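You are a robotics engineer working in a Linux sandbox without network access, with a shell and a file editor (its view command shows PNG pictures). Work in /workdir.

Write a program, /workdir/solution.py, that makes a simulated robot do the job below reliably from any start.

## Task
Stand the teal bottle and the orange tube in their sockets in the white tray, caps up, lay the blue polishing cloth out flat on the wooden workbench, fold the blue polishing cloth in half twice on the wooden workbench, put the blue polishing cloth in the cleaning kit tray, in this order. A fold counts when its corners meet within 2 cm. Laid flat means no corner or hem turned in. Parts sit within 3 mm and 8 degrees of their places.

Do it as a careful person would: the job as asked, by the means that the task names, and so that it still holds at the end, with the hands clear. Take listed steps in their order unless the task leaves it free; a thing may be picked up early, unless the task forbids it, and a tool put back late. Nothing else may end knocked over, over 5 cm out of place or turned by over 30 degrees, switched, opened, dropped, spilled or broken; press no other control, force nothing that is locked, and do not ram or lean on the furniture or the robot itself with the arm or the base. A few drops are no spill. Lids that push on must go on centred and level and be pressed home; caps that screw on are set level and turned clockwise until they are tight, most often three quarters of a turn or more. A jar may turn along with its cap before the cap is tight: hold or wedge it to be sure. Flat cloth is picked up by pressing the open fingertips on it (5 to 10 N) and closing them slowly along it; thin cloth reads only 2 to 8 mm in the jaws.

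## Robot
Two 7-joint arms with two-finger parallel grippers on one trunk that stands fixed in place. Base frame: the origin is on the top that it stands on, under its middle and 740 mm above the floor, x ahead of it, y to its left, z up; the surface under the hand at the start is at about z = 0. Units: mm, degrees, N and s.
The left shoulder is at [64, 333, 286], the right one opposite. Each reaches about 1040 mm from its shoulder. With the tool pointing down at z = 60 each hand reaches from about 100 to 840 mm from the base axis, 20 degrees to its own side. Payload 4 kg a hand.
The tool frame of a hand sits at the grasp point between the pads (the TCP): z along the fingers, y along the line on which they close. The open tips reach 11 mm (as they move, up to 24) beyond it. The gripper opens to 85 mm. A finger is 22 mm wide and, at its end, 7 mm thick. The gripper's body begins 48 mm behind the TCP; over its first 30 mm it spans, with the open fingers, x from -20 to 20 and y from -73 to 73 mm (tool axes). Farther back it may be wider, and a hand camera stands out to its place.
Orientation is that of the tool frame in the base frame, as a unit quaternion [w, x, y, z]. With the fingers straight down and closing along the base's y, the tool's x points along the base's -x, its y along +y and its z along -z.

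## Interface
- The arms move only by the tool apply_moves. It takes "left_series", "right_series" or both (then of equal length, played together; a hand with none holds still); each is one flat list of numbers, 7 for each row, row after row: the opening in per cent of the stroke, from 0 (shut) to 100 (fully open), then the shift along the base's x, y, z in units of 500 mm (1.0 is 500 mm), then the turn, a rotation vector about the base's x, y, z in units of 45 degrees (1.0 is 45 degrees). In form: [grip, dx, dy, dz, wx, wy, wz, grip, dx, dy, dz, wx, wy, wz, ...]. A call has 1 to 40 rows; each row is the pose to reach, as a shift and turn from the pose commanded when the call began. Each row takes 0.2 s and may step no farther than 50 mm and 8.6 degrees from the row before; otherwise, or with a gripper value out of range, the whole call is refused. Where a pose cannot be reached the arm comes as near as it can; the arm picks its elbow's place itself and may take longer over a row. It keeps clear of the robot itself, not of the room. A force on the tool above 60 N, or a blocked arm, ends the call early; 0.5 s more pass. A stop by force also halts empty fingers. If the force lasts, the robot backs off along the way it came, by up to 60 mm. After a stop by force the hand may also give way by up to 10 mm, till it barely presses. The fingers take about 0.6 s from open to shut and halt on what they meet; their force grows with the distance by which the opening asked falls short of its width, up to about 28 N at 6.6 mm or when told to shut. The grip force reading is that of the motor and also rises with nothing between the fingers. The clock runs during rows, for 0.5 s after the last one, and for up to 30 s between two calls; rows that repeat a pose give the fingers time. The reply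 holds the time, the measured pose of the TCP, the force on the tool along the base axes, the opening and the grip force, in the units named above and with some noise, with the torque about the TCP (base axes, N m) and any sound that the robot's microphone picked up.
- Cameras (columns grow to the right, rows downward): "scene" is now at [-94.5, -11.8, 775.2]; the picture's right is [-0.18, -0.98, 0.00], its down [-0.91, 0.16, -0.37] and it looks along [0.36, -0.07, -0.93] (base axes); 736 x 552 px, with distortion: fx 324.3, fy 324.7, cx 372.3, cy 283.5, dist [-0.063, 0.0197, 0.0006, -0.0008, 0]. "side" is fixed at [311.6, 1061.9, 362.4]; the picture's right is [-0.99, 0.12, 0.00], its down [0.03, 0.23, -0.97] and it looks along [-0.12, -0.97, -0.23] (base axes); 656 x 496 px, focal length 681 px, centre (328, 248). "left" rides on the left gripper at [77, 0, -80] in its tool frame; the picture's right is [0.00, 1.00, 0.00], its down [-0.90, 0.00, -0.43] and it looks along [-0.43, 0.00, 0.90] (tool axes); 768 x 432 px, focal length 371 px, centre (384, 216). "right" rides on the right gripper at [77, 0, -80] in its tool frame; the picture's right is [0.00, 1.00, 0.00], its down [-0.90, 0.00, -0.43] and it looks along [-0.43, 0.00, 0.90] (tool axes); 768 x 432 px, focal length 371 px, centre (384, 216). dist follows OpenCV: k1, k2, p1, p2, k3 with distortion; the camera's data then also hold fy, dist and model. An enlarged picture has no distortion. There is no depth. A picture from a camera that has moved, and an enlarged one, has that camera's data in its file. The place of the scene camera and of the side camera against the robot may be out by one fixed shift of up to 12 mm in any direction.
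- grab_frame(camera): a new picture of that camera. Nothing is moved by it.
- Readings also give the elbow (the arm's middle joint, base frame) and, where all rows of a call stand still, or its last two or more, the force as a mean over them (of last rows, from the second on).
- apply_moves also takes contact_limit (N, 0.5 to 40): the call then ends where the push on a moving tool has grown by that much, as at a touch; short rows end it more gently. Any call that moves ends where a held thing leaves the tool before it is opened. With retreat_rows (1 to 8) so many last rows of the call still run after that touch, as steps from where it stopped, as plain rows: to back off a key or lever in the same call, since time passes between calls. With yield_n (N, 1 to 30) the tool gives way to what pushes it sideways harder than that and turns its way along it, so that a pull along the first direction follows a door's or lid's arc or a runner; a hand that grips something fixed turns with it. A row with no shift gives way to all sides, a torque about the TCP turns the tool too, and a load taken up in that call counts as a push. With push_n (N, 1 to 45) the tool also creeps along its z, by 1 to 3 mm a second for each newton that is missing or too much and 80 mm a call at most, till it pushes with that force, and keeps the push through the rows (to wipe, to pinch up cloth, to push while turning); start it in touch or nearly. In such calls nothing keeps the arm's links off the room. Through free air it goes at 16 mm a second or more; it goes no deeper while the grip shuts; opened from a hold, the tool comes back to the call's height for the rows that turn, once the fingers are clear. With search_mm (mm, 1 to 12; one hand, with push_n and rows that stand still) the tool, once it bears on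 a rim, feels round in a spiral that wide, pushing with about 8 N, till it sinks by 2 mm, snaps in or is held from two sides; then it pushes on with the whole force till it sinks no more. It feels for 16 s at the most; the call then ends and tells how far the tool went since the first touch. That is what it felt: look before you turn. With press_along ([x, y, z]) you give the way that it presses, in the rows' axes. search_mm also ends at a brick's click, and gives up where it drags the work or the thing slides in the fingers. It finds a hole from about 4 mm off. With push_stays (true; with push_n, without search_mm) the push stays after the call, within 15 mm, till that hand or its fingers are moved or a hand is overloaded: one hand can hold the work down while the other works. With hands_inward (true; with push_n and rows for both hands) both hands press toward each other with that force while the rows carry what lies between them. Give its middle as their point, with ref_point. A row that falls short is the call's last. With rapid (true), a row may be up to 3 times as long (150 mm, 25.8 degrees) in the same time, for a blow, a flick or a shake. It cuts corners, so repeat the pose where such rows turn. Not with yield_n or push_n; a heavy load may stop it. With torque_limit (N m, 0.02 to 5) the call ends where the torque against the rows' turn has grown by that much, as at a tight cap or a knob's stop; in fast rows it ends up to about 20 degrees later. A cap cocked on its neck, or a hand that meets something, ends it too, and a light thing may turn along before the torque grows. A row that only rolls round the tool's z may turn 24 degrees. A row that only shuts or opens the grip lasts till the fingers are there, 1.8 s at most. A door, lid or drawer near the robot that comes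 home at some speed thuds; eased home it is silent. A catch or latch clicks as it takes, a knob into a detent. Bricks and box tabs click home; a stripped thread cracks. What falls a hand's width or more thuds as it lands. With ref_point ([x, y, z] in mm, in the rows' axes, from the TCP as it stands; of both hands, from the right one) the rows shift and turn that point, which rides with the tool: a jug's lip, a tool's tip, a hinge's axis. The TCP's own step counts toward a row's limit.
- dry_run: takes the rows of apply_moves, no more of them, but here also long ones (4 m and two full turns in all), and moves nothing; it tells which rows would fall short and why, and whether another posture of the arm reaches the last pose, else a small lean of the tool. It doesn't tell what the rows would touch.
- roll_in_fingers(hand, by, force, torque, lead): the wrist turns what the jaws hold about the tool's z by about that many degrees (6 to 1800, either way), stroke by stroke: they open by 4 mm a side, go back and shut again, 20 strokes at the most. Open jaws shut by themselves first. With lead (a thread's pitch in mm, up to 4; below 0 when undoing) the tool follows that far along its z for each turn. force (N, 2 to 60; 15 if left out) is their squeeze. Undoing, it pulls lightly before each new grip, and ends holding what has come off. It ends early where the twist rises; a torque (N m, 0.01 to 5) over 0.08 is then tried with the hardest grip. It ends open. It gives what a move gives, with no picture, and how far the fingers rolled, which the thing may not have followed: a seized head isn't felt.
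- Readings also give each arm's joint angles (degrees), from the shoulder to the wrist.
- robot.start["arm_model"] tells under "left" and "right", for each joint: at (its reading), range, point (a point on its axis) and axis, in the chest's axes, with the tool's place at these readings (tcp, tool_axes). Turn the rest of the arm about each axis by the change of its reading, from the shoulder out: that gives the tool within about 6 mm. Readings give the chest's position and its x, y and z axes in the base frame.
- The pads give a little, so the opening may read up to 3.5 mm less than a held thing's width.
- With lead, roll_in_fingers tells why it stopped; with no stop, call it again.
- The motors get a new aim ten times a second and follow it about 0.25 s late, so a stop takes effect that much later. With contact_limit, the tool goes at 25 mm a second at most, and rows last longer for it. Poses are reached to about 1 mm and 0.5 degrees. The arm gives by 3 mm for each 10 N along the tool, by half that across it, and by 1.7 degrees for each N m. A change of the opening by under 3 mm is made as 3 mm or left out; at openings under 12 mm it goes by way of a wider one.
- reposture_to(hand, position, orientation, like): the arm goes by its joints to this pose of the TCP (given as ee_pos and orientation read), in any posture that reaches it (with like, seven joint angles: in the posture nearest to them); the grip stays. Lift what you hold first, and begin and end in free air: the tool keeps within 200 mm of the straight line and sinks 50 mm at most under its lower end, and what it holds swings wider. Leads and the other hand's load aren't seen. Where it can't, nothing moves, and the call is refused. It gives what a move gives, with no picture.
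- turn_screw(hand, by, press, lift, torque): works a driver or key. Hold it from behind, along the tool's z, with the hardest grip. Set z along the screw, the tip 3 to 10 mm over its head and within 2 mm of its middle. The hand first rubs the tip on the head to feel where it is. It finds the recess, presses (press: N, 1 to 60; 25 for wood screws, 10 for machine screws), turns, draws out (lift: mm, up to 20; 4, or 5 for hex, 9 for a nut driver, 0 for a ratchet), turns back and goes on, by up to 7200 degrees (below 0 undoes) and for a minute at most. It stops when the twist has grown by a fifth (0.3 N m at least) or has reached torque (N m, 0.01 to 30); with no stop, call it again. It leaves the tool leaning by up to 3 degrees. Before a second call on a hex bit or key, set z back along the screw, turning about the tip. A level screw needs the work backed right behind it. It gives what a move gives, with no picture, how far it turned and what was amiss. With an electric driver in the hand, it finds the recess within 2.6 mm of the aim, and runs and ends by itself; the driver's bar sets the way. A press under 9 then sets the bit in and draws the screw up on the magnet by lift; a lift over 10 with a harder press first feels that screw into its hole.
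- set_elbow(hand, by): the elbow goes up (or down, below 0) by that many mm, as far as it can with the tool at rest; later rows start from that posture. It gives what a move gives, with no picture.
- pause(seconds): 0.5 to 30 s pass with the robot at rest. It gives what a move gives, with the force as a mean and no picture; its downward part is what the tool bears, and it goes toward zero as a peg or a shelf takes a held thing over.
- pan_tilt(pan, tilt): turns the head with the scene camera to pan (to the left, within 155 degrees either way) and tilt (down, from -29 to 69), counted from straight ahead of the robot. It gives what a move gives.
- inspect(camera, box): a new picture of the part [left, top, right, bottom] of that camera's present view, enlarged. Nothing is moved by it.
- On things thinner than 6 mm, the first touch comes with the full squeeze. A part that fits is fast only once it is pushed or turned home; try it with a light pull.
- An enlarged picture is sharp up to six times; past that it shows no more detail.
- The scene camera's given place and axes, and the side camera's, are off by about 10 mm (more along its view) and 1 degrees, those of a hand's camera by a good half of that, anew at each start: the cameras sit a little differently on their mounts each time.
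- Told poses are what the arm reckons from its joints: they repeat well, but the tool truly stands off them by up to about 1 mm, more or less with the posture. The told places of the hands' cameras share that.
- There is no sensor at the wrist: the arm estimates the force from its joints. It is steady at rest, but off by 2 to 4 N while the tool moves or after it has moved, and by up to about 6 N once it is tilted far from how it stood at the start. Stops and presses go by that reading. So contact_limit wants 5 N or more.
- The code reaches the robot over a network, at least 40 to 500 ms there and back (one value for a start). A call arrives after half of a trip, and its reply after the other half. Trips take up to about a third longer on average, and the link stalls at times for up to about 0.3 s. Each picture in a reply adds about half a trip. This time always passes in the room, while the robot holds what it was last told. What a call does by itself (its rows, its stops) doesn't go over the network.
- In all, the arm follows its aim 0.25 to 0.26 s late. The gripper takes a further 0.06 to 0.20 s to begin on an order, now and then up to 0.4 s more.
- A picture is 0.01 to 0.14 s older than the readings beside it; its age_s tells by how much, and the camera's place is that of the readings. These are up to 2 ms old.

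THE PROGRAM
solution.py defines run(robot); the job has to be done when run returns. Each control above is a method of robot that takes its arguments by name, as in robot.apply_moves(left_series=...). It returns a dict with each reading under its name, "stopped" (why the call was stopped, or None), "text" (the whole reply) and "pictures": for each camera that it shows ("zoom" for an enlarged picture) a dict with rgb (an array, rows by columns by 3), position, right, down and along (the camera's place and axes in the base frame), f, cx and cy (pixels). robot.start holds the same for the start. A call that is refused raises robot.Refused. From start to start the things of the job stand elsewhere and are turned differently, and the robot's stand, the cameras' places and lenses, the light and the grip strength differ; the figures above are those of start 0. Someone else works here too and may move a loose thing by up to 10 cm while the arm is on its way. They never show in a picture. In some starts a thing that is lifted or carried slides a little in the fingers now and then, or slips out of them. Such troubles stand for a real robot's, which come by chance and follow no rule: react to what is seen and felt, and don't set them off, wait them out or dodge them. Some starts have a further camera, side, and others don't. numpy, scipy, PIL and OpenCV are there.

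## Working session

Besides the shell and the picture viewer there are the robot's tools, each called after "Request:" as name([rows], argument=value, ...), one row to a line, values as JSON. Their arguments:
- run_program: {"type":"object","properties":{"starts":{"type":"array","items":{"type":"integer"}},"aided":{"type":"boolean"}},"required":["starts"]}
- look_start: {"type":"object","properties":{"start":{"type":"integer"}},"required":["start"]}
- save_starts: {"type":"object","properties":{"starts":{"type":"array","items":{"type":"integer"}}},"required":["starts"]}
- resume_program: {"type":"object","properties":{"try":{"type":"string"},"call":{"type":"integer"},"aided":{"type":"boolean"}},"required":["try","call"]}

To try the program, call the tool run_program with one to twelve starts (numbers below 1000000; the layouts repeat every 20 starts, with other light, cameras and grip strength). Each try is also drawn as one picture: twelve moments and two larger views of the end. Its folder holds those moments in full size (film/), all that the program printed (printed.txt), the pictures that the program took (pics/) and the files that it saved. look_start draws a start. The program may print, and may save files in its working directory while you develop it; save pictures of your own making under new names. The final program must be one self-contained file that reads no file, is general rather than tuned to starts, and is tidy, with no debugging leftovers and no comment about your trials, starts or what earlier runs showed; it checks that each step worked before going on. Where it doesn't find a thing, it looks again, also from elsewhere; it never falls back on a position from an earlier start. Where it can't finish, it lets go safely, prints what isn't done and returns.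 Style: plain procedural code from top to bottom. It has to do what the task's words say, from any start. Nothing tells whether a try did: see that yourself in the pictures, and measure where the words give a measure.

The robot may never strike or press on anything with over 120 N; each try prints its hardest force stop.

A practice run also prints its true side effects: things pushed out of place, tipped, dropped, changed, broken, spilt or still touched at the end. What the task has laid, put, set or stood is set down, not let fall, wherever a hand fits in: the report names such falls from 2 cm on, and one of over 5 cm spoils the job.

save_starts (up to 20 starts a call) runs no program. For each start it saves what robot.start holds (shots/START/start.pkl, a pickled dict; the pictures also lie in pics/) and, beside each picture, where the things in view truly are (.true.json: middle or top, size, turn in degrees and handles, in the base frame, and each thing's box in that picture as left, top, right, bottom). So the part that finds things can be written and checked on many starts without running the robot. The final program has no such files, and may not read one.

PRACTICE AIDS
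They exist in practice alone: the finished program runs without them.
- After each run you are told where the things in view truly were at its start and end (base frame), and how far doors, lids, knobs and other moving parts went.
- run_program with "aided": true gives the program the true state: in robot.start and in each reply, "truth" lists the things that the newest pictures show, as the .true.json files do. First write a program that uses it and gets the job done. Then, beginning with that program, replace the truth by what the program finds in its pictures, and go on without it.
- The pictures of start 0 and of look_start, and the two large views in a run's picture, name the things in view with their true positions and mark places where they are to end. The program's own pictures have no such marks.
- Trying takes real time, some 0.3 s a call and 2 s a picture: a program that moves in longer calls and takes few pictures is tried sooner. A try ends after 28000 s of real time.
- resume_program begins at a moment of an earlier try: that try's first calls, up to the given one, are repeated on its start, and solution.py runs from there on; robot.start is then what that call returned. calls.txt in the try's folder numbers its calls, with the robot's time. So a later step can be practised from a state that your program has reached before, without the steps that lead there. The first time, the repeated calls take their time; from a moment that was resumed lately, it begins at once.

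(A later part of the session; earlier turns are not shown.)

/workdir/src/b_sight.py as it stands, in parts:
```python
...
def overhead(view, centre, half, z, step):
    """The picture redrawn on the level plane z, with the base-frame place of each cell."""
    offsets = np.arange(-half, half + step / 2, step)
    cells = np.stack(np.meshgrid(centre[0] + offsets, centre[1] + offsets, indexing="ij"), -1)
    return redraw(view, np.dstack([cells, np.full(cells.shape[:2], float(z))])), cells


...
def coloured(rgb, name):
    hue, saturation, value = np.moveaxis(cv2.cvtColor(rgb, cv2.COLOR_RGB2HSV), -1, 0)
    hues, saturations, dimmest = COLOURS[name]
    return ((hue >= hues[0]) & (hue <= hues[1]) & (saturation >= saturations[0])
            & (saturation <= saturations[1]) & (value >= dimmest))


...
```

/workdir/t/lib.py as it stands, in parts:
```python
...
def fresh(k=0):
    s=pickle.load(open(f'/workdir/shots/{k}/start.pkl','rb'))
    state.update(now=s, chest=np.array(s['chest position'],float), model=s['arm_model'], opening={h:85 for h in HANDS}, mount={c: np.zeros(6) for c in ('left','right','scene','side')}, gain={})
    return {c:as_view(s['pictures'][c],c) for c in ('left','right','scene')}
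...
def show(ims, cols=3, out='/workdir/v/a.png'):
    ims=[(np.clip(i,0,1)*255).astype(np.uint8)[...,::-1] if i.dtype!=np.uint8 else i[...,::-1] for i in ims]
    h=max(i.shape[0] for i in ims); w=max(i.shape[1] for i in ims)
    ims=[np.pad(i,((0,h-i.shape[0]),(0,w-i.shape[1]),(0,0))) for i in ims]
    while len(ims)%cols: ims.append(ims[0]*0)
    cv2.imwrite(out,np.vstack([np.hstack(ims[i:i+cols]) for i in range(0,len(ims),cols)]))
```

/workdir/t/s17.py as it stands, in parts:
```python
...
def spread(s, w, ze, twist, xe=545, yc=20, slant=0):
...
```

```bash
cd /workdir
ls runs | tail -14; for d in runs/033_*; do echo $d; cat $d/printed.txt | grep -v '^$' | head -30; done | head -150
```

```text
032_start8
032_start9
033_start0
033_start1
033_start10
033_start11
033_start12
033_start2
033_start4
033_start5
033_start6
033_start7
033_start8
033_start9
runs/033_start0
V (0, ('a', 45, 15, 13), (54, 16))
seen shear 2.6
flat 291 187 1 279 -103 8 564 -111 1 569 157 1 sides 280 290 285 268 shear 1.5
[2.4, 2.7]
fold1 [] along 2 0 lat -15 -5 = 15 5 z 1 1 1 1
held 6.1 2.4 apart -93 moved 37 0 0 23 z 2 1 1 29
laid2 [] along -20 8 13 0 lat -1 -2 -1 3 = 36 z 15 1 1 30
free2 [] along -18 3 16 -1 lat 3 -4 -5 5 = 38 z 18 1 1 11
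open F3 1  2 [] along -9 0 13 -3 lat 4 -4 -5 5 = 29 z 17 1 1 10
pressing F8 2 [] along -9 -1 13 -3 lat 6 -5 -6 5 = 25 z 3 0 1 2
pressed2 [] along -9 -1 13 -3 lat 5 -4 -6 5 = 28 z 14 1 1 10
held 3.7
pinch3 [] along -6 2 7 -3 lat 10 -4 -10 5 = 36 z 32 1 4 19
tray2 [] along -3 -2 7 -2 lat 10 -12 -6 7 = 36 z 33 5 5 30
runs/033_start1
V (0, ('a', 47, 36, 13), (54, 16))
seen shear 2.5
flat 295 188 1 284 -102 7 572 -113 1 572 160 1 sides 278 290 288 273 shear 1.8
[2.7, 2.4]
fold1 [] along -5 0 lat -12 -4 = 13 4 z 1 1 1 2
held 1.9 1.9 apart -71 moved 1 -7 -8 45 z 20 1 1 23
TROUBLE slip
runs/033_start10
V (30, ('a', 45, 15, 13), (60, 24))
seen shear 2.2
flat 293 186 4 281 -106 6 567 -112 1 571 156 1 sides 280 292 286 268 shear 1.3
[2.4, 2.4]
fold1 [] along -3 -1 lat -13 -4 = 14 4 z 1 1 1 2
held 4.8 4.4 apart -88 moved 39 0 -2 26 z 1 1 1 28
laid2 [] along -22 9 12 0 lat 0 2 3 -5 = 37 z 16 1 1 30
free2 [] along -21 4 13 4 lat 0 1 2 -3 = 38 z 17 1 1 8
open F4 -1  2 [] along -2 -3 6 -2 lat 3 -1 1 -3 = 17 z 16 1 1 6
pressing F8 2 [] along 0 -3 5 -2 lat 4 -1 1 -3 = 9 z 1 0 0 1
pressed2 [] along -2 -3 7 -2 lat 3 -1 1 -3 = 16 z 14 1 1 6
held 6.4
pinch3 [] along -7 0 2 6 lat 7 -2 -4 -2 = 43 z 42 1 1 36
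tray2 [] along -5 -3 4 4 lat 6 -11 4 2 = 35 z 36 5 5 30
runs/033_start11
V (30, ('a', 47, 36, 13), (60, 24))
seen shear 2.2
flat 292 188 3 278 -104 6 562 -112 1 569 157 1 sides 279 292 284 269 shear 1.2
[2.8, 2.8]
fold1 [] along -4 -1 lat -12 -1 = 13 1 z 1 1 1 2
held 2.0 6.9 apart -65 moved 0 -5 -12 44 z 1 1 1 7
TROUBLE slip
runs/033_start12
V (30, ('b', 47, 36), (60, 24))
seen shear 2.4
flat 289 182 3 282 -110 6 566 -112 1 571 156 1 sides 283 292 284 268 shear 1.5
[2.4, 2.4]
fold1 [] along -5 5 lat -14 -2 = 15 5 z 1 1 1 2
held 2.9 3.5 apart -87 moved -1 43 44 -2 z 1 6 11 2
hang 38 33 40 z 1 260 264 41
half 36 79 18 at 474 -58 z 1 91 95 19
shift 0 -1
laid2 [] along 59 -19 -18 -22 lat -16 -6 2 20 = 90 z 1 19 23 19
fold2 [] along 45 -7 -4 -35 lat -18 -4 4 18 = 89 z 1 1 3 19
runs/033_start2
V (0, ('b', 47, 36), (54, 16))
seen shear 2.8
flat 292 186 2 281 -104 7 569 -112 1 569 156 1 sides 279 290 288 268 shear 1.7
[2.4, 2.4]
fold1 [] along -3 2 lat -14 -7 = 15 7 z 1 1 1 2
held 6.0 4.8 apart -85 moved -2 35 41 -1 z 1 3 8 2
hang 21 -3 13 z 1 258 262 14
half 22 35 11 at 454 -96 z 1 87 91 12
shift 4 1
laid2 [] along 36 -18 -17 -1 lat -6 -8 0 14 = 57 z 1 17 21 12
fold2 [] along 26 -6 -7 -12 lat -6 -6 0 12 = 44 z 1 3 6 12
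held 8.4
pinch3 [] along 16 -4 -6 -6 lat -14 -3 1 17 = 39 z 1 5 15 4
tray2 [] along -65 -40 186 -82 lat -20 6 12 2 = 268 z 1 1 5 5
runs/033_start4
V (0, ('a', 45, 15, 13), (60, 24))
seen shear 2.4
flat 289 175 2 285 -114 6 570 -113 1 570 154 1 sides 282 289 285 267 shear 1.2
[2.9, 3.2]
fold1 [] along -4 3 lat -12 -4 = 13 5 z 1 1 1 2
held 2.5 6.1 apart -91 moved 39 0 0 26 z 1 1 1 27
laid2 [] along -21 9 13 -1 lat 3 0 3 -5 = 44 z 28 1 1 42
Traceback (most recent call last):
  File "solution.py", line 954, in run
    Q = (fold2a if v[1][0] == 'a' else fold2b)(Q, *v[1][1:])
  File "solution.py", line 885, in fold2a
    travel({h: [leg(h, pose(h)[0] + at(25 * way, 6)), leg(h, pose(h)[0] + at(45 * way, 30)), tip_leg(h, at(T[h] - 50 * way, 65), R[h], 0)] for h in P}, speed=110)
    ~~~~~~^^^^^^^^^^^^^^^^^^^^^^^^^^^^^^^^^^^^^^^^^^^^^^^^^^^^^^^^^^^^^^^^^^^^^^^^^^^^^^^^^^^^^^^^^^^^^^^^^^^^^^^^^^^^^^^^^^^^^^^^^^^^^^^^^^^^^^^^^^^^^^^^^^^^^^^^
  File "solution.py", line 245, in travel
    stopped = play({hand: rows[hand][:count] for hand in rows}, **options)
  File "solution.py", line 220, in play
    reply = call("apply_moves", **series, **options)
  File "solution.py", line 677, in call
    reply = _call(name, **arguments)
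  File "solution.py", line 77, in call
    reply = getattr(state["robot"], name)(**arguments)
runs/033_start5
V (0, ('a', 47, 36, 13), (60, 24))
seen shear 2.6
flat 290 184 1 281 -106 6 566 -113 1 568 157 1 sides 279 290 285 270 shear 1.7
[2.8, 2.8]
fold1 [] along -5 -2 lat -12 -4 = 13 4 z 1 1 1 2
held 2.8 4.8 apart -65 moved 48 -5 -9 38 z 1 1 1 22
TROUBLE slip
runs/033_start6
V (0, ('b', 47, 36), (60, 24))
seen shear 2.5
flat 295 190 5 278 -99 7 562 -112 1 571 156 2 sides 278 290 284 268 shear 1.4
[2.3, 2.3]
fold1 [] along -1 1 lat -13 -6 = 13 6 z 1 1 1 2
held 3.3 4.3 apart -87 moved -2 46 51 -2 z 1 2 6 2
hang -8 25 24 z 4 257 260 28
half -21 62 0 at 462 -66 z 1 85 89 1
shift 1 -3
laid2 [] along 52 -20 -19 -14 lat 14 -6 0 -9 = 76 z 2 14 19 0
fold2 [] along 44 -12 -10 -22 lat 14 -8 2 -8 = 70 z 3 11 14 1
runs/033_start7
V (30, ('a', 45, 15, 13), (54, 16))
seen shear 2.2
flat 294 189 3 277 -103 6 562 -111 1 571 157 1 sides 279 293 285 268 shear 0.7
[2.3, 2.3]
fold1 [] along -4 -1 lat -11 -2 = 12 2 z 1 1 1 2
held 5.7 4.4 apart -87 moved 37 -2 -3 25 z 1 1 1 27
laid2 [] along -22 10 12 0 lat -2 4 5 -7 = 37 z 14 1 1 30
free2 [] along -16 3 9 4 lat -4 4 6 -6 = 33 z 21 1 1 12
open F-2 2  2 [] along 3 -5 2 0 lat -6 4 5 -3 = 21 z 18 1 1 6
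pressing F5 2 [] along 3 -5 3 -1 lat -4 3 5 -4 = 17 z 13 0 1 1
pressed2 [] along 3 -5 2 0 lat -5 3 5 -3 = 19 z 16 1 1 4
held 3.1
pinch3 [] along 7 -5 -2 1 lat -5 3 2 0 = 25 z 21 1 2 15
tray2 [] along 12 -14 0 2 lat 1 -6 6 0 = 32 z 22 5 5 12
runs/033_start8
V (30, ('a', 47, 36, 13), (54, 16))
seen shear 1.9
flat 295 190 1 278 -102 6 567 -115 1 573 156 1 sides 280 293 289 271 shear 1.4
[2.4, 2.4]
fold1 [] along 2 2 lat -13 -7 = 13 7 z 1 1 1 1
held 0.0 10.5 apart -71 moved -4 -5 -5 -5 z 1 1 1 1
laid2 [] along -81 56 63 -38 lat -24 27 31 -33 = 155 z 17 1 1 18
free2 [] along -75 52 60 -37 lat -17 22 25 -30 = 143 z 16 1 1 12
open F-1 16  2 [] along -77 19 29 29 lat -20 9 11 1 = 110 z 3 1 1 21
pressing F6 2 [] along -77 17 29 31 lat -21 9 10 2 = 111 z 3 0 2 13
```

```bash
cd /workdir && cat t/lib.py t/ov.py mont.py t/fake5.py t/p2.py; ls runs/033_start7 runs/033_start7/pics runs/033_start7/film; cat runs/033_start7/log.txt | cut -c1-170
```

```text
import pickle, glob, json, time, numpy as np, cv2
exec(''.join(open(f).read() for f in sorted(glob.glob('/workdir/src/[a-z]_*.py'))))
np.set_printoptions(precision=2, suppress=True, linewidth=160)
def fresh(k=0):
    s=pickle.load(open(f'/workdir/shots/{k}/start.pkl','rb'))
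    state.update(now=s, chest=np.array(s['chest position'],float), model=s['arm_model'], opening={h:85 for h in HANDS}, mount={c: np.zeros(6) for c in ('left','right','scene','side')}, gain={})
    return {c:as_view(s['pictures'][c],c) for c in ('left','right','scene')}
def load(path, cam=None):
    j=json.load(open(path.replace('.png','.json'))); j['rgb']=cv2.imread(path)[...,::-1].copy()
    return as_view(j, cam or path.split('_')[-1][:-4])
def show(ims, cols=3, out='/workdir/v/a.png'):
    ims=[(np.clip(i,0,1)*255).astype(np.uint8)[...,::-1] if i.dtype!=np.uint8 else i[...,::-1] for i in ims]
    h=max(i.shape[0] for i in ims); w=max(i.shape[1] for i in ims)
    ims=[np.pad(i,((0,h-i.shape[0]),(0,w-i.shape[1]),(0,0))) for i in ims]
    while len(ims)%cols: ims.append(ims[0]*0)
    cv2.imwrite(out,np.vstack([np.hstack(ims[i:i+cols]) for i in range(0,len(ims),cols)]))
# ov.py run [half]: overhead crops of all overview pictures (camera high), one row a start
import sys
exec(open('/workdir/t/lib.py').read())
run=sys.argv[1]; half=int(sys.argv[2]) if len(sys.argv)>2 else 190; px=int(sys.argv[3]) if len(sys.argv)>3 else 300
rows=[]
for d in sorted(glob.glob(f'/workdir/runs/{run}_*'),key=lambda d:int(d.split('start')[-1])):
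    k=int(d.split('start')[-1]); F=sorted(glob.glob(d+'/pics/*_right.png')); ims=[]
    fresh(0); state['gain']={}; load(F[0])
    for f in F:
        if '000_' in f: continue
        v=load(f)
        if v['position'][2]<300 or v['axes'][2,2]>-0.92: continue
        rgb,c=overhead(v,(400,-100),500,1,2); P=patches(coloured(rgb,'blue'),2000)
        if not P: continue
        m=rectangle(c[P[0]])[0]
        im=overhead(v,m,half,1,2*half/px)[0][::-1,::-1].copy(); cv2.putText(im,f'{k} {f[-13:-10]}',(4,16),0,.55,(1,1,0),2); ims.append(im)
    if ims: rows.append(ims)
n=max(map(len,rows)); flat=[i for r in rows for i in r+[r[0]*0]*(n-len(r))]
show(flat,n*max(1,1900//(n*px)))
import sys,cv2,numpy as np
out=sys.argv[1]; cols=int(sys.argv[2]); w=int(sys.argv[3]); fs=sys.argv[4:]
ims=[]
for f in fs:
    im=cv2.imread(f); h=int(im.shape[0]*w/im.shape[1]); im=cv2.resize(im,(w,h),interpolation=cv2.INTER_AREA)
    p=f.split('/'); cv2.putText(im,(p[1].split('_')[-1]+' ' if len(p)>2 else '')+p[-1][:-4],(3,14),0,0.45,(0,0,255),1); ims.append(im)
H=max(i.shape[0] for i in ims)
ims=[np.pad(i,((0,H-i.shape[0]),(0,0),(0,0))) for i in ims]
while len(ims)%cols: ims.append(np.zeros_like(ims[0]))
cv2.imwrite(out,np.vstack([np.hstack(ims[i:i+cols]) for i in range(0,len(ims),cols)]))
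import sys; sys.path.insert(0,'/workdir/t')
from fake import *
def sq(x0,x1,y0,y1): return np.array([[x1,y1],[x0,y1],[x0,y0],[x1,y0]],float)
Qs=[sq(280,570,-112,175),sq(325,470,-110,175),sq(325,470,-90,55)]
Ts=[[[296,189,0],[281,-99,0],[563,-111,0],[573,156,0]],[[477,180,8],[462,-100,8],[468,-104,12],[480,167,4]],[[466,-88,0]]*4]
G['see_cloth']=lambda v:0
f=Fake(int(sys.argv[1]),[[[296,162,13],[351,89,1],[385,-76,1],[431,176,1]]]*2)
def quad(o):
    f.truths=[Ts.pop(0)]; G['state']['true']=np.array(f.truths[0],float); return Qs.pop(0)
G['quadrilateral']=quad
G['state']['shift']=0
G['run'](f)
print(round(f.t),{h:np.round(G["joints"](h)).tolist() for h in G["HANDS"]})


def run(robot):
    begin(robot)
    if robot.start['time'] < 1: lower_elbows()
    rings = survey_tray()
    for colour, ring in (('orange', rings[1]), ('teal', rings[0])):
        held = pick_part(colour)
        print(held)
        if not held: continue
        if not seat_part(held, ring): return
    view_from(at(np.mean(rings, 0), 0), -40, -10, 300)
runs/033_start7:
calls.txt
film
film.png
log.txt
pics
printed.txt
solution.py

runs/033_start7/film:
00_0s.png
01_15s.png
02_31s.png
03_37s.png
04_49s.png
05_63s.png
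06_74s.png
07_89s.png
08_101s.png
09_108s.png
10_122s.png
11_130s.png

runs/033_start7/pics:
000_left.json
000_left.png
000_right.json
000_right.png
000_scene.json
000_scene.png
000_side.json
000_side.png
008_scene.json
008_scene.png
021_right.json
021_right.png
037_right.json
037_right.png
043_right.json
043_right.png
047_right.json
047_right.png
050_right.json
050_right.png
055_right.json
055_right.png
059_right.json
059_right.png
061_right.json
061_right.png
066_right.json
066_right.png
071_right.json
071_right.png
079_right.json
079_right.png
V (30, ('a', 45, 15, 13), (54, 16))
  t4 l p[229 520 200] g85.3 F[1 0 0] el707 r p[ 230 -520  200] g85.3 F[0 1 0] el706 
  t7 l p[162 431 156] g85.3 F[1 0 0] el642 
  t11 l p[260 480 202] g85.3 F[ 0 -2  1] el466 
  t15 r p[ 162 -431  156] g85.3 F[ 0  0 -3] el642 
  t18 r p[ 261 -480  201] g85.3 F[-1  1 -2] el467 
  TRUTH [[296, 162, 13], [351, 89, 1], [385, -76, 1], [431, 176, 1]] open 0.36 top 52.0
  elbow right -50 13 13
  t23 l p[426 171  27] g54.4 F[ 1 -1  2] el383 r p[384 -66  27] g54.4 F[ 0 -1 -1] el455 
  t31 l p[427 170  25] g2.3 F[ 0 -1  8] el383 r p[384 -64  25] g4.4 F[0 3 8] el456 
  t35 l p[214 146 298] g2.3 F[ 2  0 -1] el490 r p[ 214 -101  297] g1.7 F[ 3 -1 -2] el478 
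  t37 l p[215 145 301] g2.3 F[ 0 -2  1] el490 r p[ 215 -100  301] g1.7 F[ 0  2 -2] el478 
  t42 l p[545 146  47] g2.1 F[-1  0  1] el379 r p[550 -99  47] g1.7 F[-1  1 -1] el373 
  t43 l p[545 146  47] g39.9 F[-1  0  1] el379 r p[ 550 -100   47] g40.3 F[ 0  1 -1] el373 
  t44 l p[545 146  81] g40.3 F[ 2 -1 -1] el401 r p[551 -98  81] g40.3 F[ 0  2 -2] el391 
  t48 r p[ 429 -178  315] g85.3 F[ 1  0 -3] el507 l p[330 350 179] g85.3 F[ 2 -2  0] el540 
  TRUTH [[294, 189, 3], [277, -103, 6], [562, -111, 1], [571, 157, 1]] open 0.96 top 14.0
seen shear 2.2
flat 294 189 3 277 -103 6 562 -111 1 571 157 1 sides 279 293 285 268 shear 0.7
  elbow left -50 11 11
  elbow right -50 11 11
  t53 l p[437 162  24] g68.5 F[1 1 1] el478 r p[422 -97  24] g68.5 F[ 1  1 -1] el469 
  t57 l p[438 162  25] g2.3 F[0 0 9] el480 r p[423 -96  25] g2.3 F[ 0  2 11] el471 
  t60 l p[558 156 152] g2.3 F[0 1 1] el544 r p[ 543 -105  149] g2.3 F[-2  2 -2] el541 
  elbow left -50 14 14
  elbow right -50 14 14
  t66 l p[354 167  30] g2.3 F[1 1 2] el468 r p[338 -93  29] g2.3 F[1 3 0] el460 
  t67 l p[354 167  30] g29.6 F[1 1 1] el468 r p[338 -92  30] g30.4 F[1 4 0] el460 
  t68 l p[342 167 110] g29.6 F[ 0  1 -1] el467 r p[326 -92 110] g30.4 F[ 1  0 -2] el469 
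  t71 r p[ 410 -178  316] g84.8 F[-2 -1 -2] el376 l p[330 351 180] g84.8 F[ 0 -1  1] el383 
  TRUTH [[478, 177, 1], [458, -115, 1], [457, -117, 1], [473, 166, 2]] open 0.46 top 27.0
[2.3, 2.3]
fold1 [] along -4 -1 lat -11 -2 = 12 2 z 1 1 1 2
  t74 r p[469 -59 170] g84.8 F[-1  2  0] el507 l p[340 259 150] g84.8 F[0 1 1] el422 
  t76 r p[460 160  29] g52.7 F[ 2  1 -1] el389 l p[368 163  30] g48.7 F[1 0 2] el334 
  t83 r p[458 139  25] g5.7 F[-1  3  9] el395 l p[368 142  26] g4.4 F[0 2 9] el331 
  TRUTH [[474, 140, 1], [460, -113, 1], [460, -114, 1], [467, 141, 27]] open 0.41 top 27.0
held 5.7 4.4 apart -87 moved 37 -2 -3 25 z 1 1 1 27
  elbow left 50 16 16
  t89 r p[ 446 -102   29] g2.3 F[2 2 0] el229 l p[352 -94  37] g4.0 F[ 2  1 -1] el392 
  TRUTH [[459, -81, 14], [463, -113, 1], [464, -115, 1], [452, -103, 30]] open 0.25 top 32.0
laid2 [] along -22 10 12 0 lat -2 4 5 -7 = 37 z 14 1 1 30
  t90 r p[ 446 -102   30] g24.4 F[2 3 2] el230 l p[352 -94  37] g23.9 F[ 2  1 -1] el393 
  t93 r p[449 -63  87] g0.0 F[ 1  2 -1] el490 l p[356 -65  89] g0.0 F[0 1 0] el536 
  TRUTH [[454, -103, 21], [461, -122, 1], [462, -128, 1], [451, -122, 12]] open 0.25 top 32.0
free2 [] along -16 3 9 4 lat -4 4 6 -6 = 33 z 21 1 1 12
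  t95 r p[452 -39  29] g0.0 F[-1  3 -2] el452 l p[361 -39  28] g0.0 F[ 1 -1  2] el516 
  t98 r p[448 -79  20] g80.8 F[0 2 1] el459 l p[360 -81  19] g80.4 F[0 2 2] el497 
  t99 r p[ 447 -102   78] g0.0 F[ 0  4 -2] el493 l p[ 358 -103   79] g0.0 F[1 0 0] el523 
  TRUTH [[455, -127, 18], [465, -120, 1], [466, -127, 1], [458, -124, 6]] open 0.24 top 29.0
open F-2 2  2 [] along 3 -5 2 0 lat -6 4 5 -3 = 21 z 18 1 1 6
  t101 r p[ 448 -114   28] g0.0 F[1 1 5] el446 
  TRUTH [[457, -128, 13], [465, -120, 0], [466, -128, 1], [458, -124, 1]] open 0.24 top 29.0
pressing F5 2 [] along 3 -5 3 -1 lat -4 3 5 -4 = 17 z 13 0 1 1
  t103 r p[ 448 -116   75] g0.0 F[ 1  0 -2] el469 
  TRUTH [[456, -128, 16], [465, -121, 1], [466, -128, 1], [458, -125, 4]] open 0.24 top 29.0
pressed2 [] along 3 -5 2 0 lat -5 3 5 -3 = 19 z 16 1 1 4
  elbow left -50 9 9
  t108 l p[330 249 151] g85.3 F[0 0 1] el555 r p[ 450 -100  170] g85.3 F[2 0 0] el518 
  t110 r p[ 410 -208  316] g85.3 F[-2  1 -2] el382 l p[330 350 179] g85.3 F[ 1 -1  0] el528 
  TRUTH [[456, -128, 16], [465, -121, 1], [466, -128, 1], [458, -125, 4]] open 0.24 top 29.0
  t112 r p[ 465 -129  150] g64.5 F[-2  1 -2] el504 
  t114 r p[ 450 -113   26] g64.5 F[-2  2 -1] el430 
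  t117 r p[431 -92  25] g3.1 F[ 2  0 10] el423 
  TRUTH [[425, -97, 21], [434, -85, 1], [432, -88, 2], [430, -91, 15]] open 0.21 top 31.0
held 3.1
pinch3 [] along 7 -5 -2 1 lat -5 3 2 0 = 25 z 21 1 2 15
  t122 r p[ 276 -292  199] g3.1 F[1 0 0] el417 
  t125 r p[ 382 -395   38] g3.1 F[1 0 2] el296 
  t126 r p[ 382 -395   38] g36.3 F[1 0 1] el298 
  t128 r p[ 388 -400  110] g36.3 F[ 1  3 -1] el407 
  t130 r p[ 346 -365  227] g85.3 F[ 0  1 -3] el407 
  TRUTH [[398, -423, 22], [392, -396, 5], [403, -411, 5], [397, -412, 12]] open 0.23 top 42.0
tray2 [] along 12 -14 0 2 lat 1 -6 6 0 = 32 z 22 5 5 12
```

```bash
cd /workdir && python3 mont.py v/a.png 3 640 runs/033_start7/pics/0{21,37,47,50,55,61,66,71,79}_right.png
```

```text
(no output)
```

View /workdir/v/a.png

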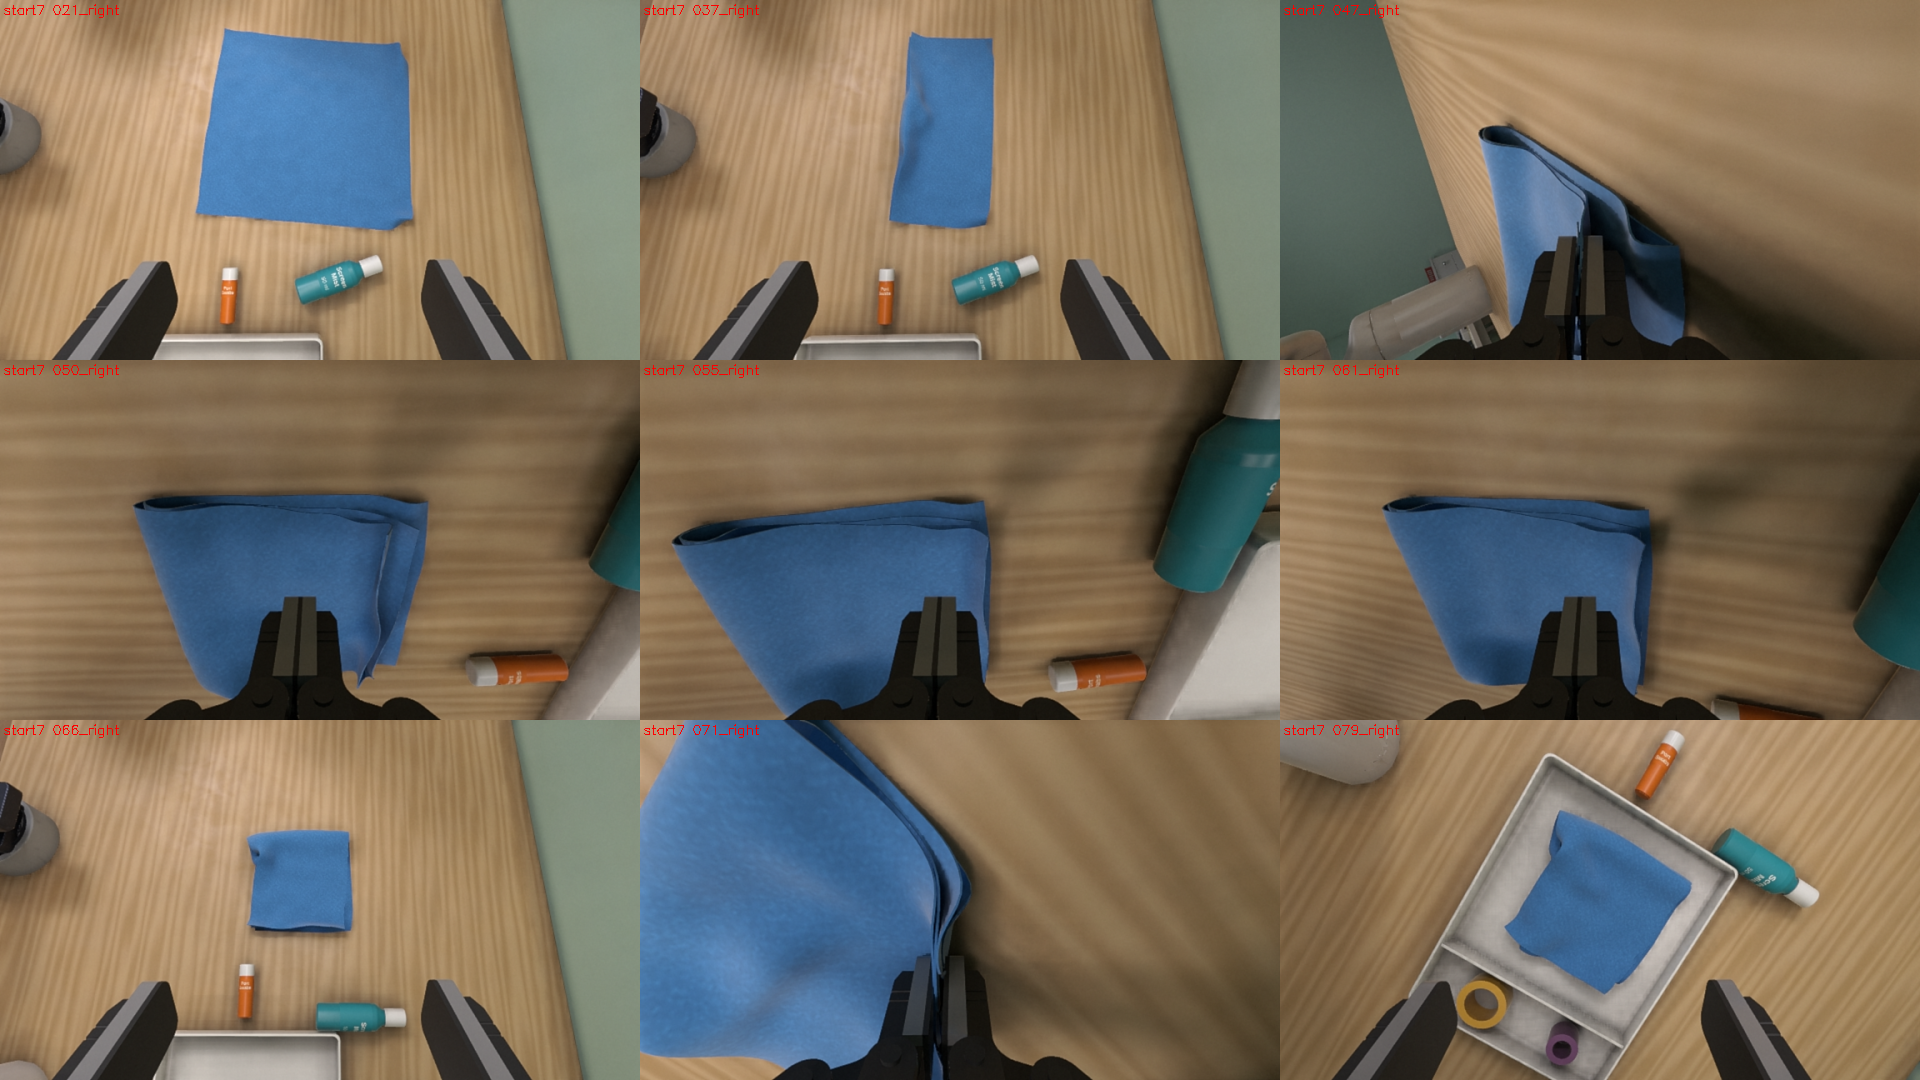

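```bash
cd /workdir && cat runs/014_start0/printed.txt | cut -c1-190 | head -90; ls runs/014_start0/pics | grep png | tr '\n' ' '; cat t/fake.py
```

```text
  t4 l p[230 520 200] g85.3 F[-1  0  2] el706 r p[ 229 -521  200] g85.3 F[1 4 1] el706 
  t9 l p[143 459 159] g85.3 F[1 0 1] el642 
  t14 l p[261 480 201] g85.3 F[ 1 -1  1] el466 
  t18 r p[ 165 -429  158] g85.3 F[1 1 2] el641 
  t22 r p[ 260 -480  201] g85.3 F[-1  5  0] el467 
  t24 r p[ 329 -420  245] g85.3 F[-2  0 -3] el520 
  t26 r p[ 368 -393  127] g85.3 F[-1  2  1] el444 
  ring 0 [ 302.1 -484.6   30. ] 2.68
  ring 1 [ 391.1 -483.1   30. ] 2.0
  t30 r p[ 331 -592  139] g85.3 F[0 3 1] el413 
  ring 0 [ 298.8 -485.3   30. ] 2.85
  ring 1 [ 388.3 -484.    30. ] 2.24
  t34 r p[ 371 -518  112] g85.3 F[-1  0  1] el395 
  ring 0 [ 302.6 -487.4   30. ] 2.9
  ring 1 [ 391.7 -486.4   30. ] 3.01
  t38 r p[ 386 -486  138] g85.3 F[0 2 0] el568 
  ring 0 [ 301.6 -489.5   30. ] 2.47
  ring 1 [ 391.1 -488.2   30. ] 3.1
  mount [-1.   -1.16  1.35  0.07 -0.36  0.67] [[299.5, -486.9, 27.7], [389.2, -486.8, 27.3]] 0.15
  elbow right -50 16 16
  t45 r p[ 348 -230  245] g85.3 F[-1  0  0] el509 
  t49 r p[ 329 -238   97] g85.3 F[0 1 0] el538 
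  part {'foot': array([ 329.60268266, -237.75418975]), 'axis': array([-0.00552645,  0.99998473]), 'radius': np.float64(9.0), 'length': np.float64(50.79998779296875)}
  elbow right -50 5 5
  t53 r p[ 329 -191   58] g43.9 F[-1  2  0] el538 
  t55 r p[ 329 -191   28] g43.9 F[-1  2  3] el516 
  t56 r p[ 329 -191   28] g18.7 F[-1  2  2] el517 
{'spot': array([ 329.38162455, -197.75480059,    9.        ]), 'yaw': np.float64(-89.68335596747204), 'lean': 20.0, 'beyond': np.float64(20.143337166389717), 'height': 40.0, 'radius': np.flo
  elbow right -50 3 3
  t60 r p[ 329 -191  138] g18.7 F[0 2 0] el546 
  elbow right -50 11 18
  t64 r p[ 389 -487  191] g18.7 F[1 1 1] el254 
  elbow right 150 6 7
  t68 r p[ 386 -499  123] g18.7 F[1 2 1] el213 
  elbow right 50 1 1
  t71 r p[ 384 -506   88] g18.7 F[4 0 2] el240 
  t74 r p[ 384 -504   52] g18.7 F[4 0 1] el219 
  left [-0.4  0.7  0.7]
  t76 r p[ 384 -504   52] g36.4 F[3 1 1] el220 
  t79 r p[ 389 -488  210] g84.7 F[2 4 0] el528 
  elbow right -50 11 11
  t84 r p[ 348 -230  246] g84.7 F[0 0 0] el524 
  elbow right -100 9 23
  t89 r p[ 387 -224  246] g84.7 F[-1  3  0] el569 
  elbow right -100 14 14
  t95 r p[ 440 -214   98] g84.7 F[-1  1  2] el567 
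  part {'foot': array([ 420.20053254, -215.77950324]), 'axis': array([0.99467282, 0.10308241]), 'radius': np.float64(16.110981308942762), 'length': np.float64(87.22337971205486)}
  t98 r p[ 478 -210   71] g58.8 F[-2  2  1] el437 
  t100 r p[ 478 -210   27] g58.8 F[2 2 0] el413 
  t102 r p[ 477 -209   28] g31.6 F[1 4 2] el413 
{'spot': array([ 473.99094201, -210.20496146,   16.11098131]), 'yaw': np.float64(-174.08330263908383), 'lean': 20.0, 'beyond': np.float64(11.75105200941882), 'height': np.float64(54.07849542
  t104 r p[ 478 -210  138] g31.6 F[-1  1  0] el473 
  t108 r p[ 299 -487  190] g31.6 F[1 2 0] el215 
  elbow right 150 4 7
  t112 r p[ 300 -487  189] g31.6 F[ 3  2 -1] el206 
  elbow right 100 3 3
  t115 r p[ 297 -497  100] g31.6 F[3 1 1] el249 
  t118 r p[ 296 -498   62] g31.6 F[2 2 2] el222 
  left [-0.2 -0.3  0. ]
  t120 r p[ 296 -498   62] g50.3 F[3 1 2] el221 
  t123 r p[ 300 -487  210] g85.3 F[0 0 2] el532 
  t125 r p[ 330 -475  197] g85.3 F[-2  2  1] el512 
000_left.png 000_right.png 000_scene.png 000_side.png 010_right.png 012_right.png 015_right.png 017_right.png 020_right.png 024_right.png 026_right.png 033_right.png 044_right.png 047_right.png 053_right.png 060_right.png 065_right.png 074_right.png 077_right.png 082_right.png """kinematics-only stand-in robot: checks postures of solution.py offline"""
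import sys,pickle,numpy as np
from scipy.spatial.transform import Rotation
G={}; exec(open('/workdir/solution.py').read(),G)
class Fake:
    class Refused(Exception): pass
    def __init__(s,k,truths):
        s.start=pickle.load(open(f'/workdir/shots/{k}/start.pkl','rb')); s.now=dict(s.start); s.truths=truths; s.t=0
    def setq(s,h,q):
        p,r,P,A=G['forward'](h,q); x,y,z,w=Rotation.from_matrix(r).as_quat()
        s.now.update({h+'_joint angles':q,h+'_ee_pos':p,h+'_orientation':[w,x,y,z],h+'_elbow':P[3]})
    def rep(s,dt): s.t+=dt; s.now['time']=s.t; s.now['stopped']=None; s.now['text']=''; return dict(s.now)
    def apply_moves(s,**kw):
        for h in G['HANDS']:
            if h+'_series' in kw:
                rows=np.array(kw[h+'_series']).reshape(-1,7); p,r=G['pose'](h); q=G['joints'](h)
                last=np.zeros(7)
                for x in rows:
                    assert np.linalg.norm(x[1:4]-last[1:4])*500<=50 and np.linalg.norm(G['turn_between'](G['turn'](last[4:]*45),G['turn'](x[4:]*45)))<=8.6,'step'
                    last=x; q=G['follow'](h,q,(p+x[1:4]*500,G['turn'](x[4:]*45)@r))
                s.setq(h,q); s.now[h+'_finger_gap']=max(2.3,rows[-1,0]*.85)
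        return s.rep(len(rows)*.2+.8)
    def set_elbow(s,hand,by): s.setq(hand,G['swung'](hand,G['joints'](hand),by)); return s.rep(2)
    def reposture_to(s,hand,like,**k): s.setq(hand,np.array(like)); return s.rep(4)
    def pause(s,seconds): return s.rep(seconds)
    def grab_frame(s,camera):
        c=s.truths[0] if camera!='scene' or len(s.truths)==1 else s.truths.pop(0)
        return {'pictures':{camera:s.start['pictures'][camera]},'truth':[{'name':'blue polishing cloth','own_corners':c,'lies_open':0,'top_z':0}]}
if __name__=='__main__':
    G['run'](Fake(int(sys.argv[1]) if len(sys.argv)>1 else 0,[[[296,162,13],[351,89,1],[385,-76,1],[431,176,1]],[[260,170,0],[260,-130,0],[560,-130,0],[560,170,0]],[[490,170,0],[490,-130,0],[490,-130,0],[490,170,0]]]))
```

```bash
cd /workdir && python3 mont.py v/a.png 4 480 $(ls runs/014_start0/pics/*_right.png | tail -16)
```

```text
(no output)
```

View /workdir/v/a.png

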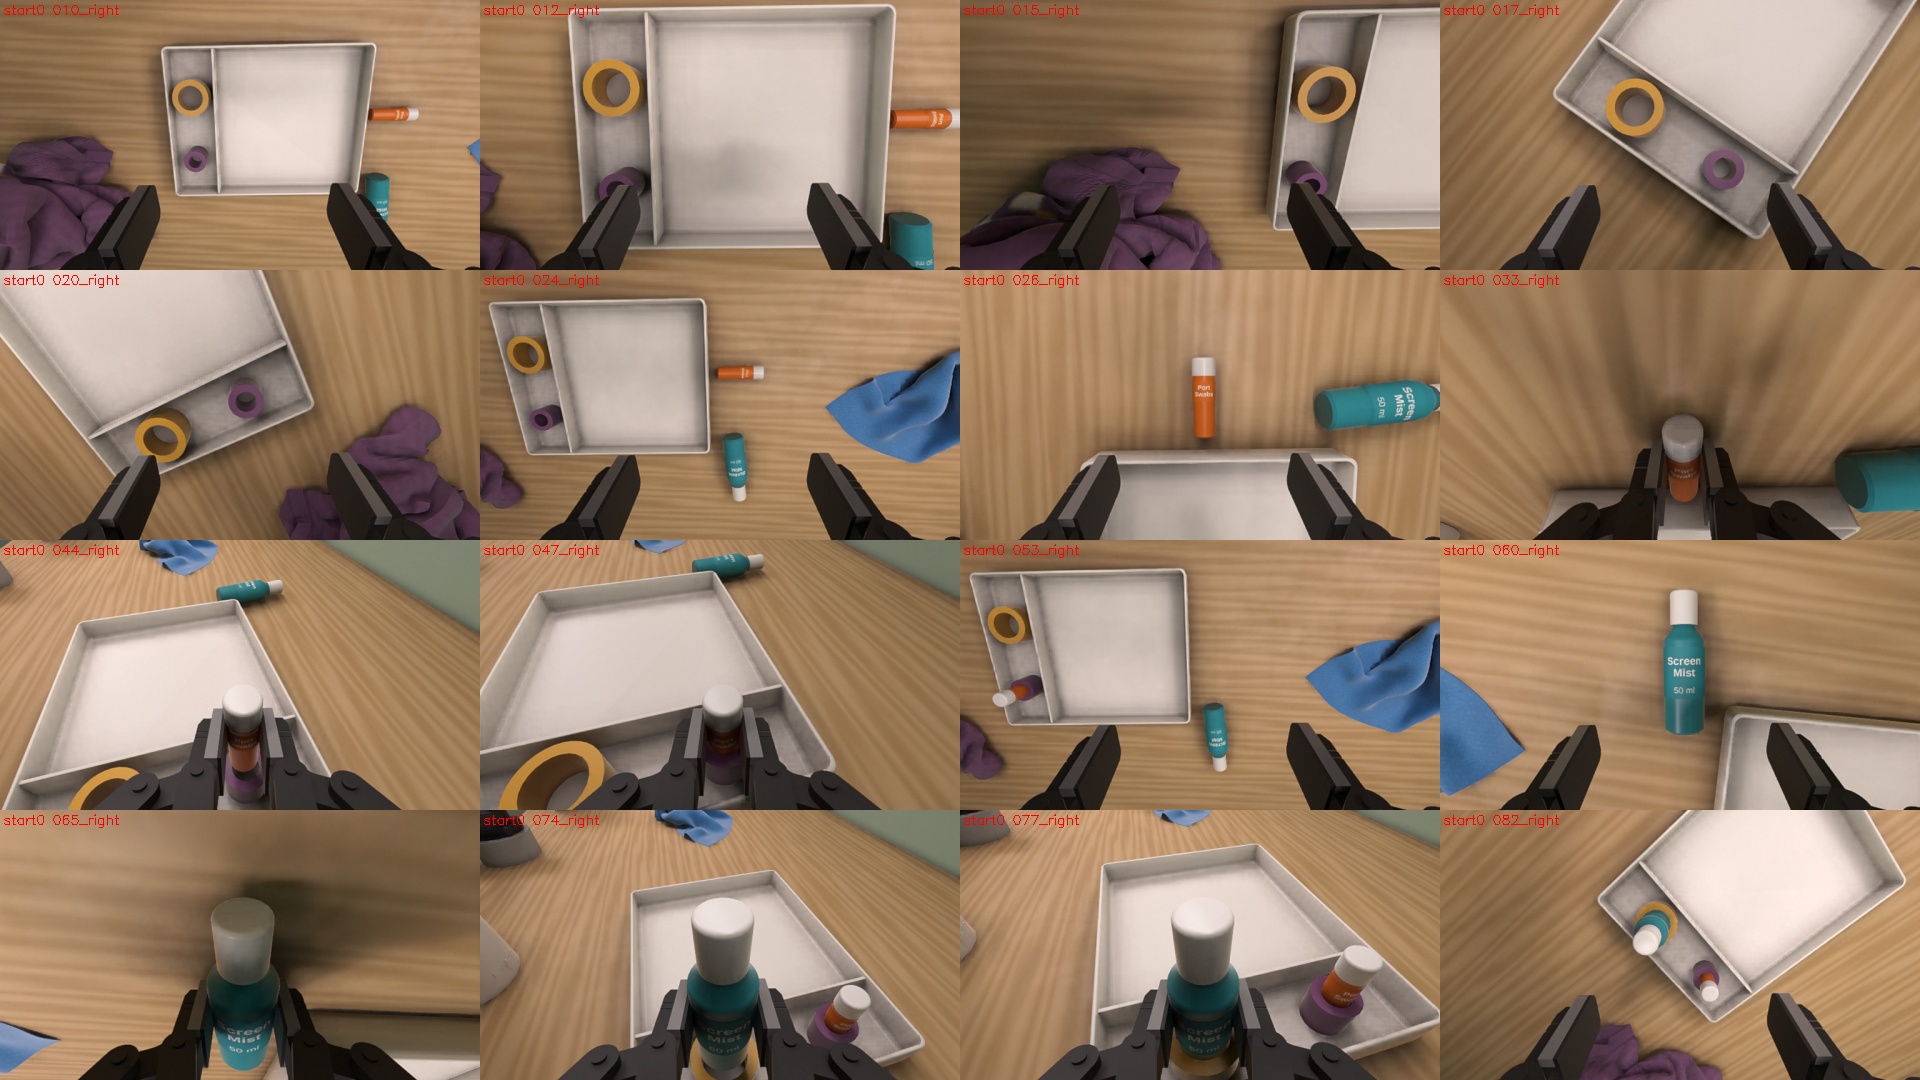

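```bash
cd /workdir && cat > t/v1.py <<'EOF'
exec(open('/workdir/t/lib.py').read())
ims=[]
for k in (0,1,3,5,7,9,12,17):
    V=fresh(k)
    for c in ('left','right','scene'):
        if c=='scene' and k>1: continue
        off={3:(0,50),17:(-50,-50)}.get(k,(0,0))
        rgb,cells=overhead(V[c],np.array((370,60))+off,180,2,1)
        if coloured(rgb,'blue').sum()<15000: continue
        im=rgb[::-1,::-1].copy(); cv2.putText(im,f'{k}{c}',(4,16),0,.55,(1,1,0),2); ims.append(im)
show(ims[:15],5)
EOF
python3 t/v1.py
```

```text
(no output)
```

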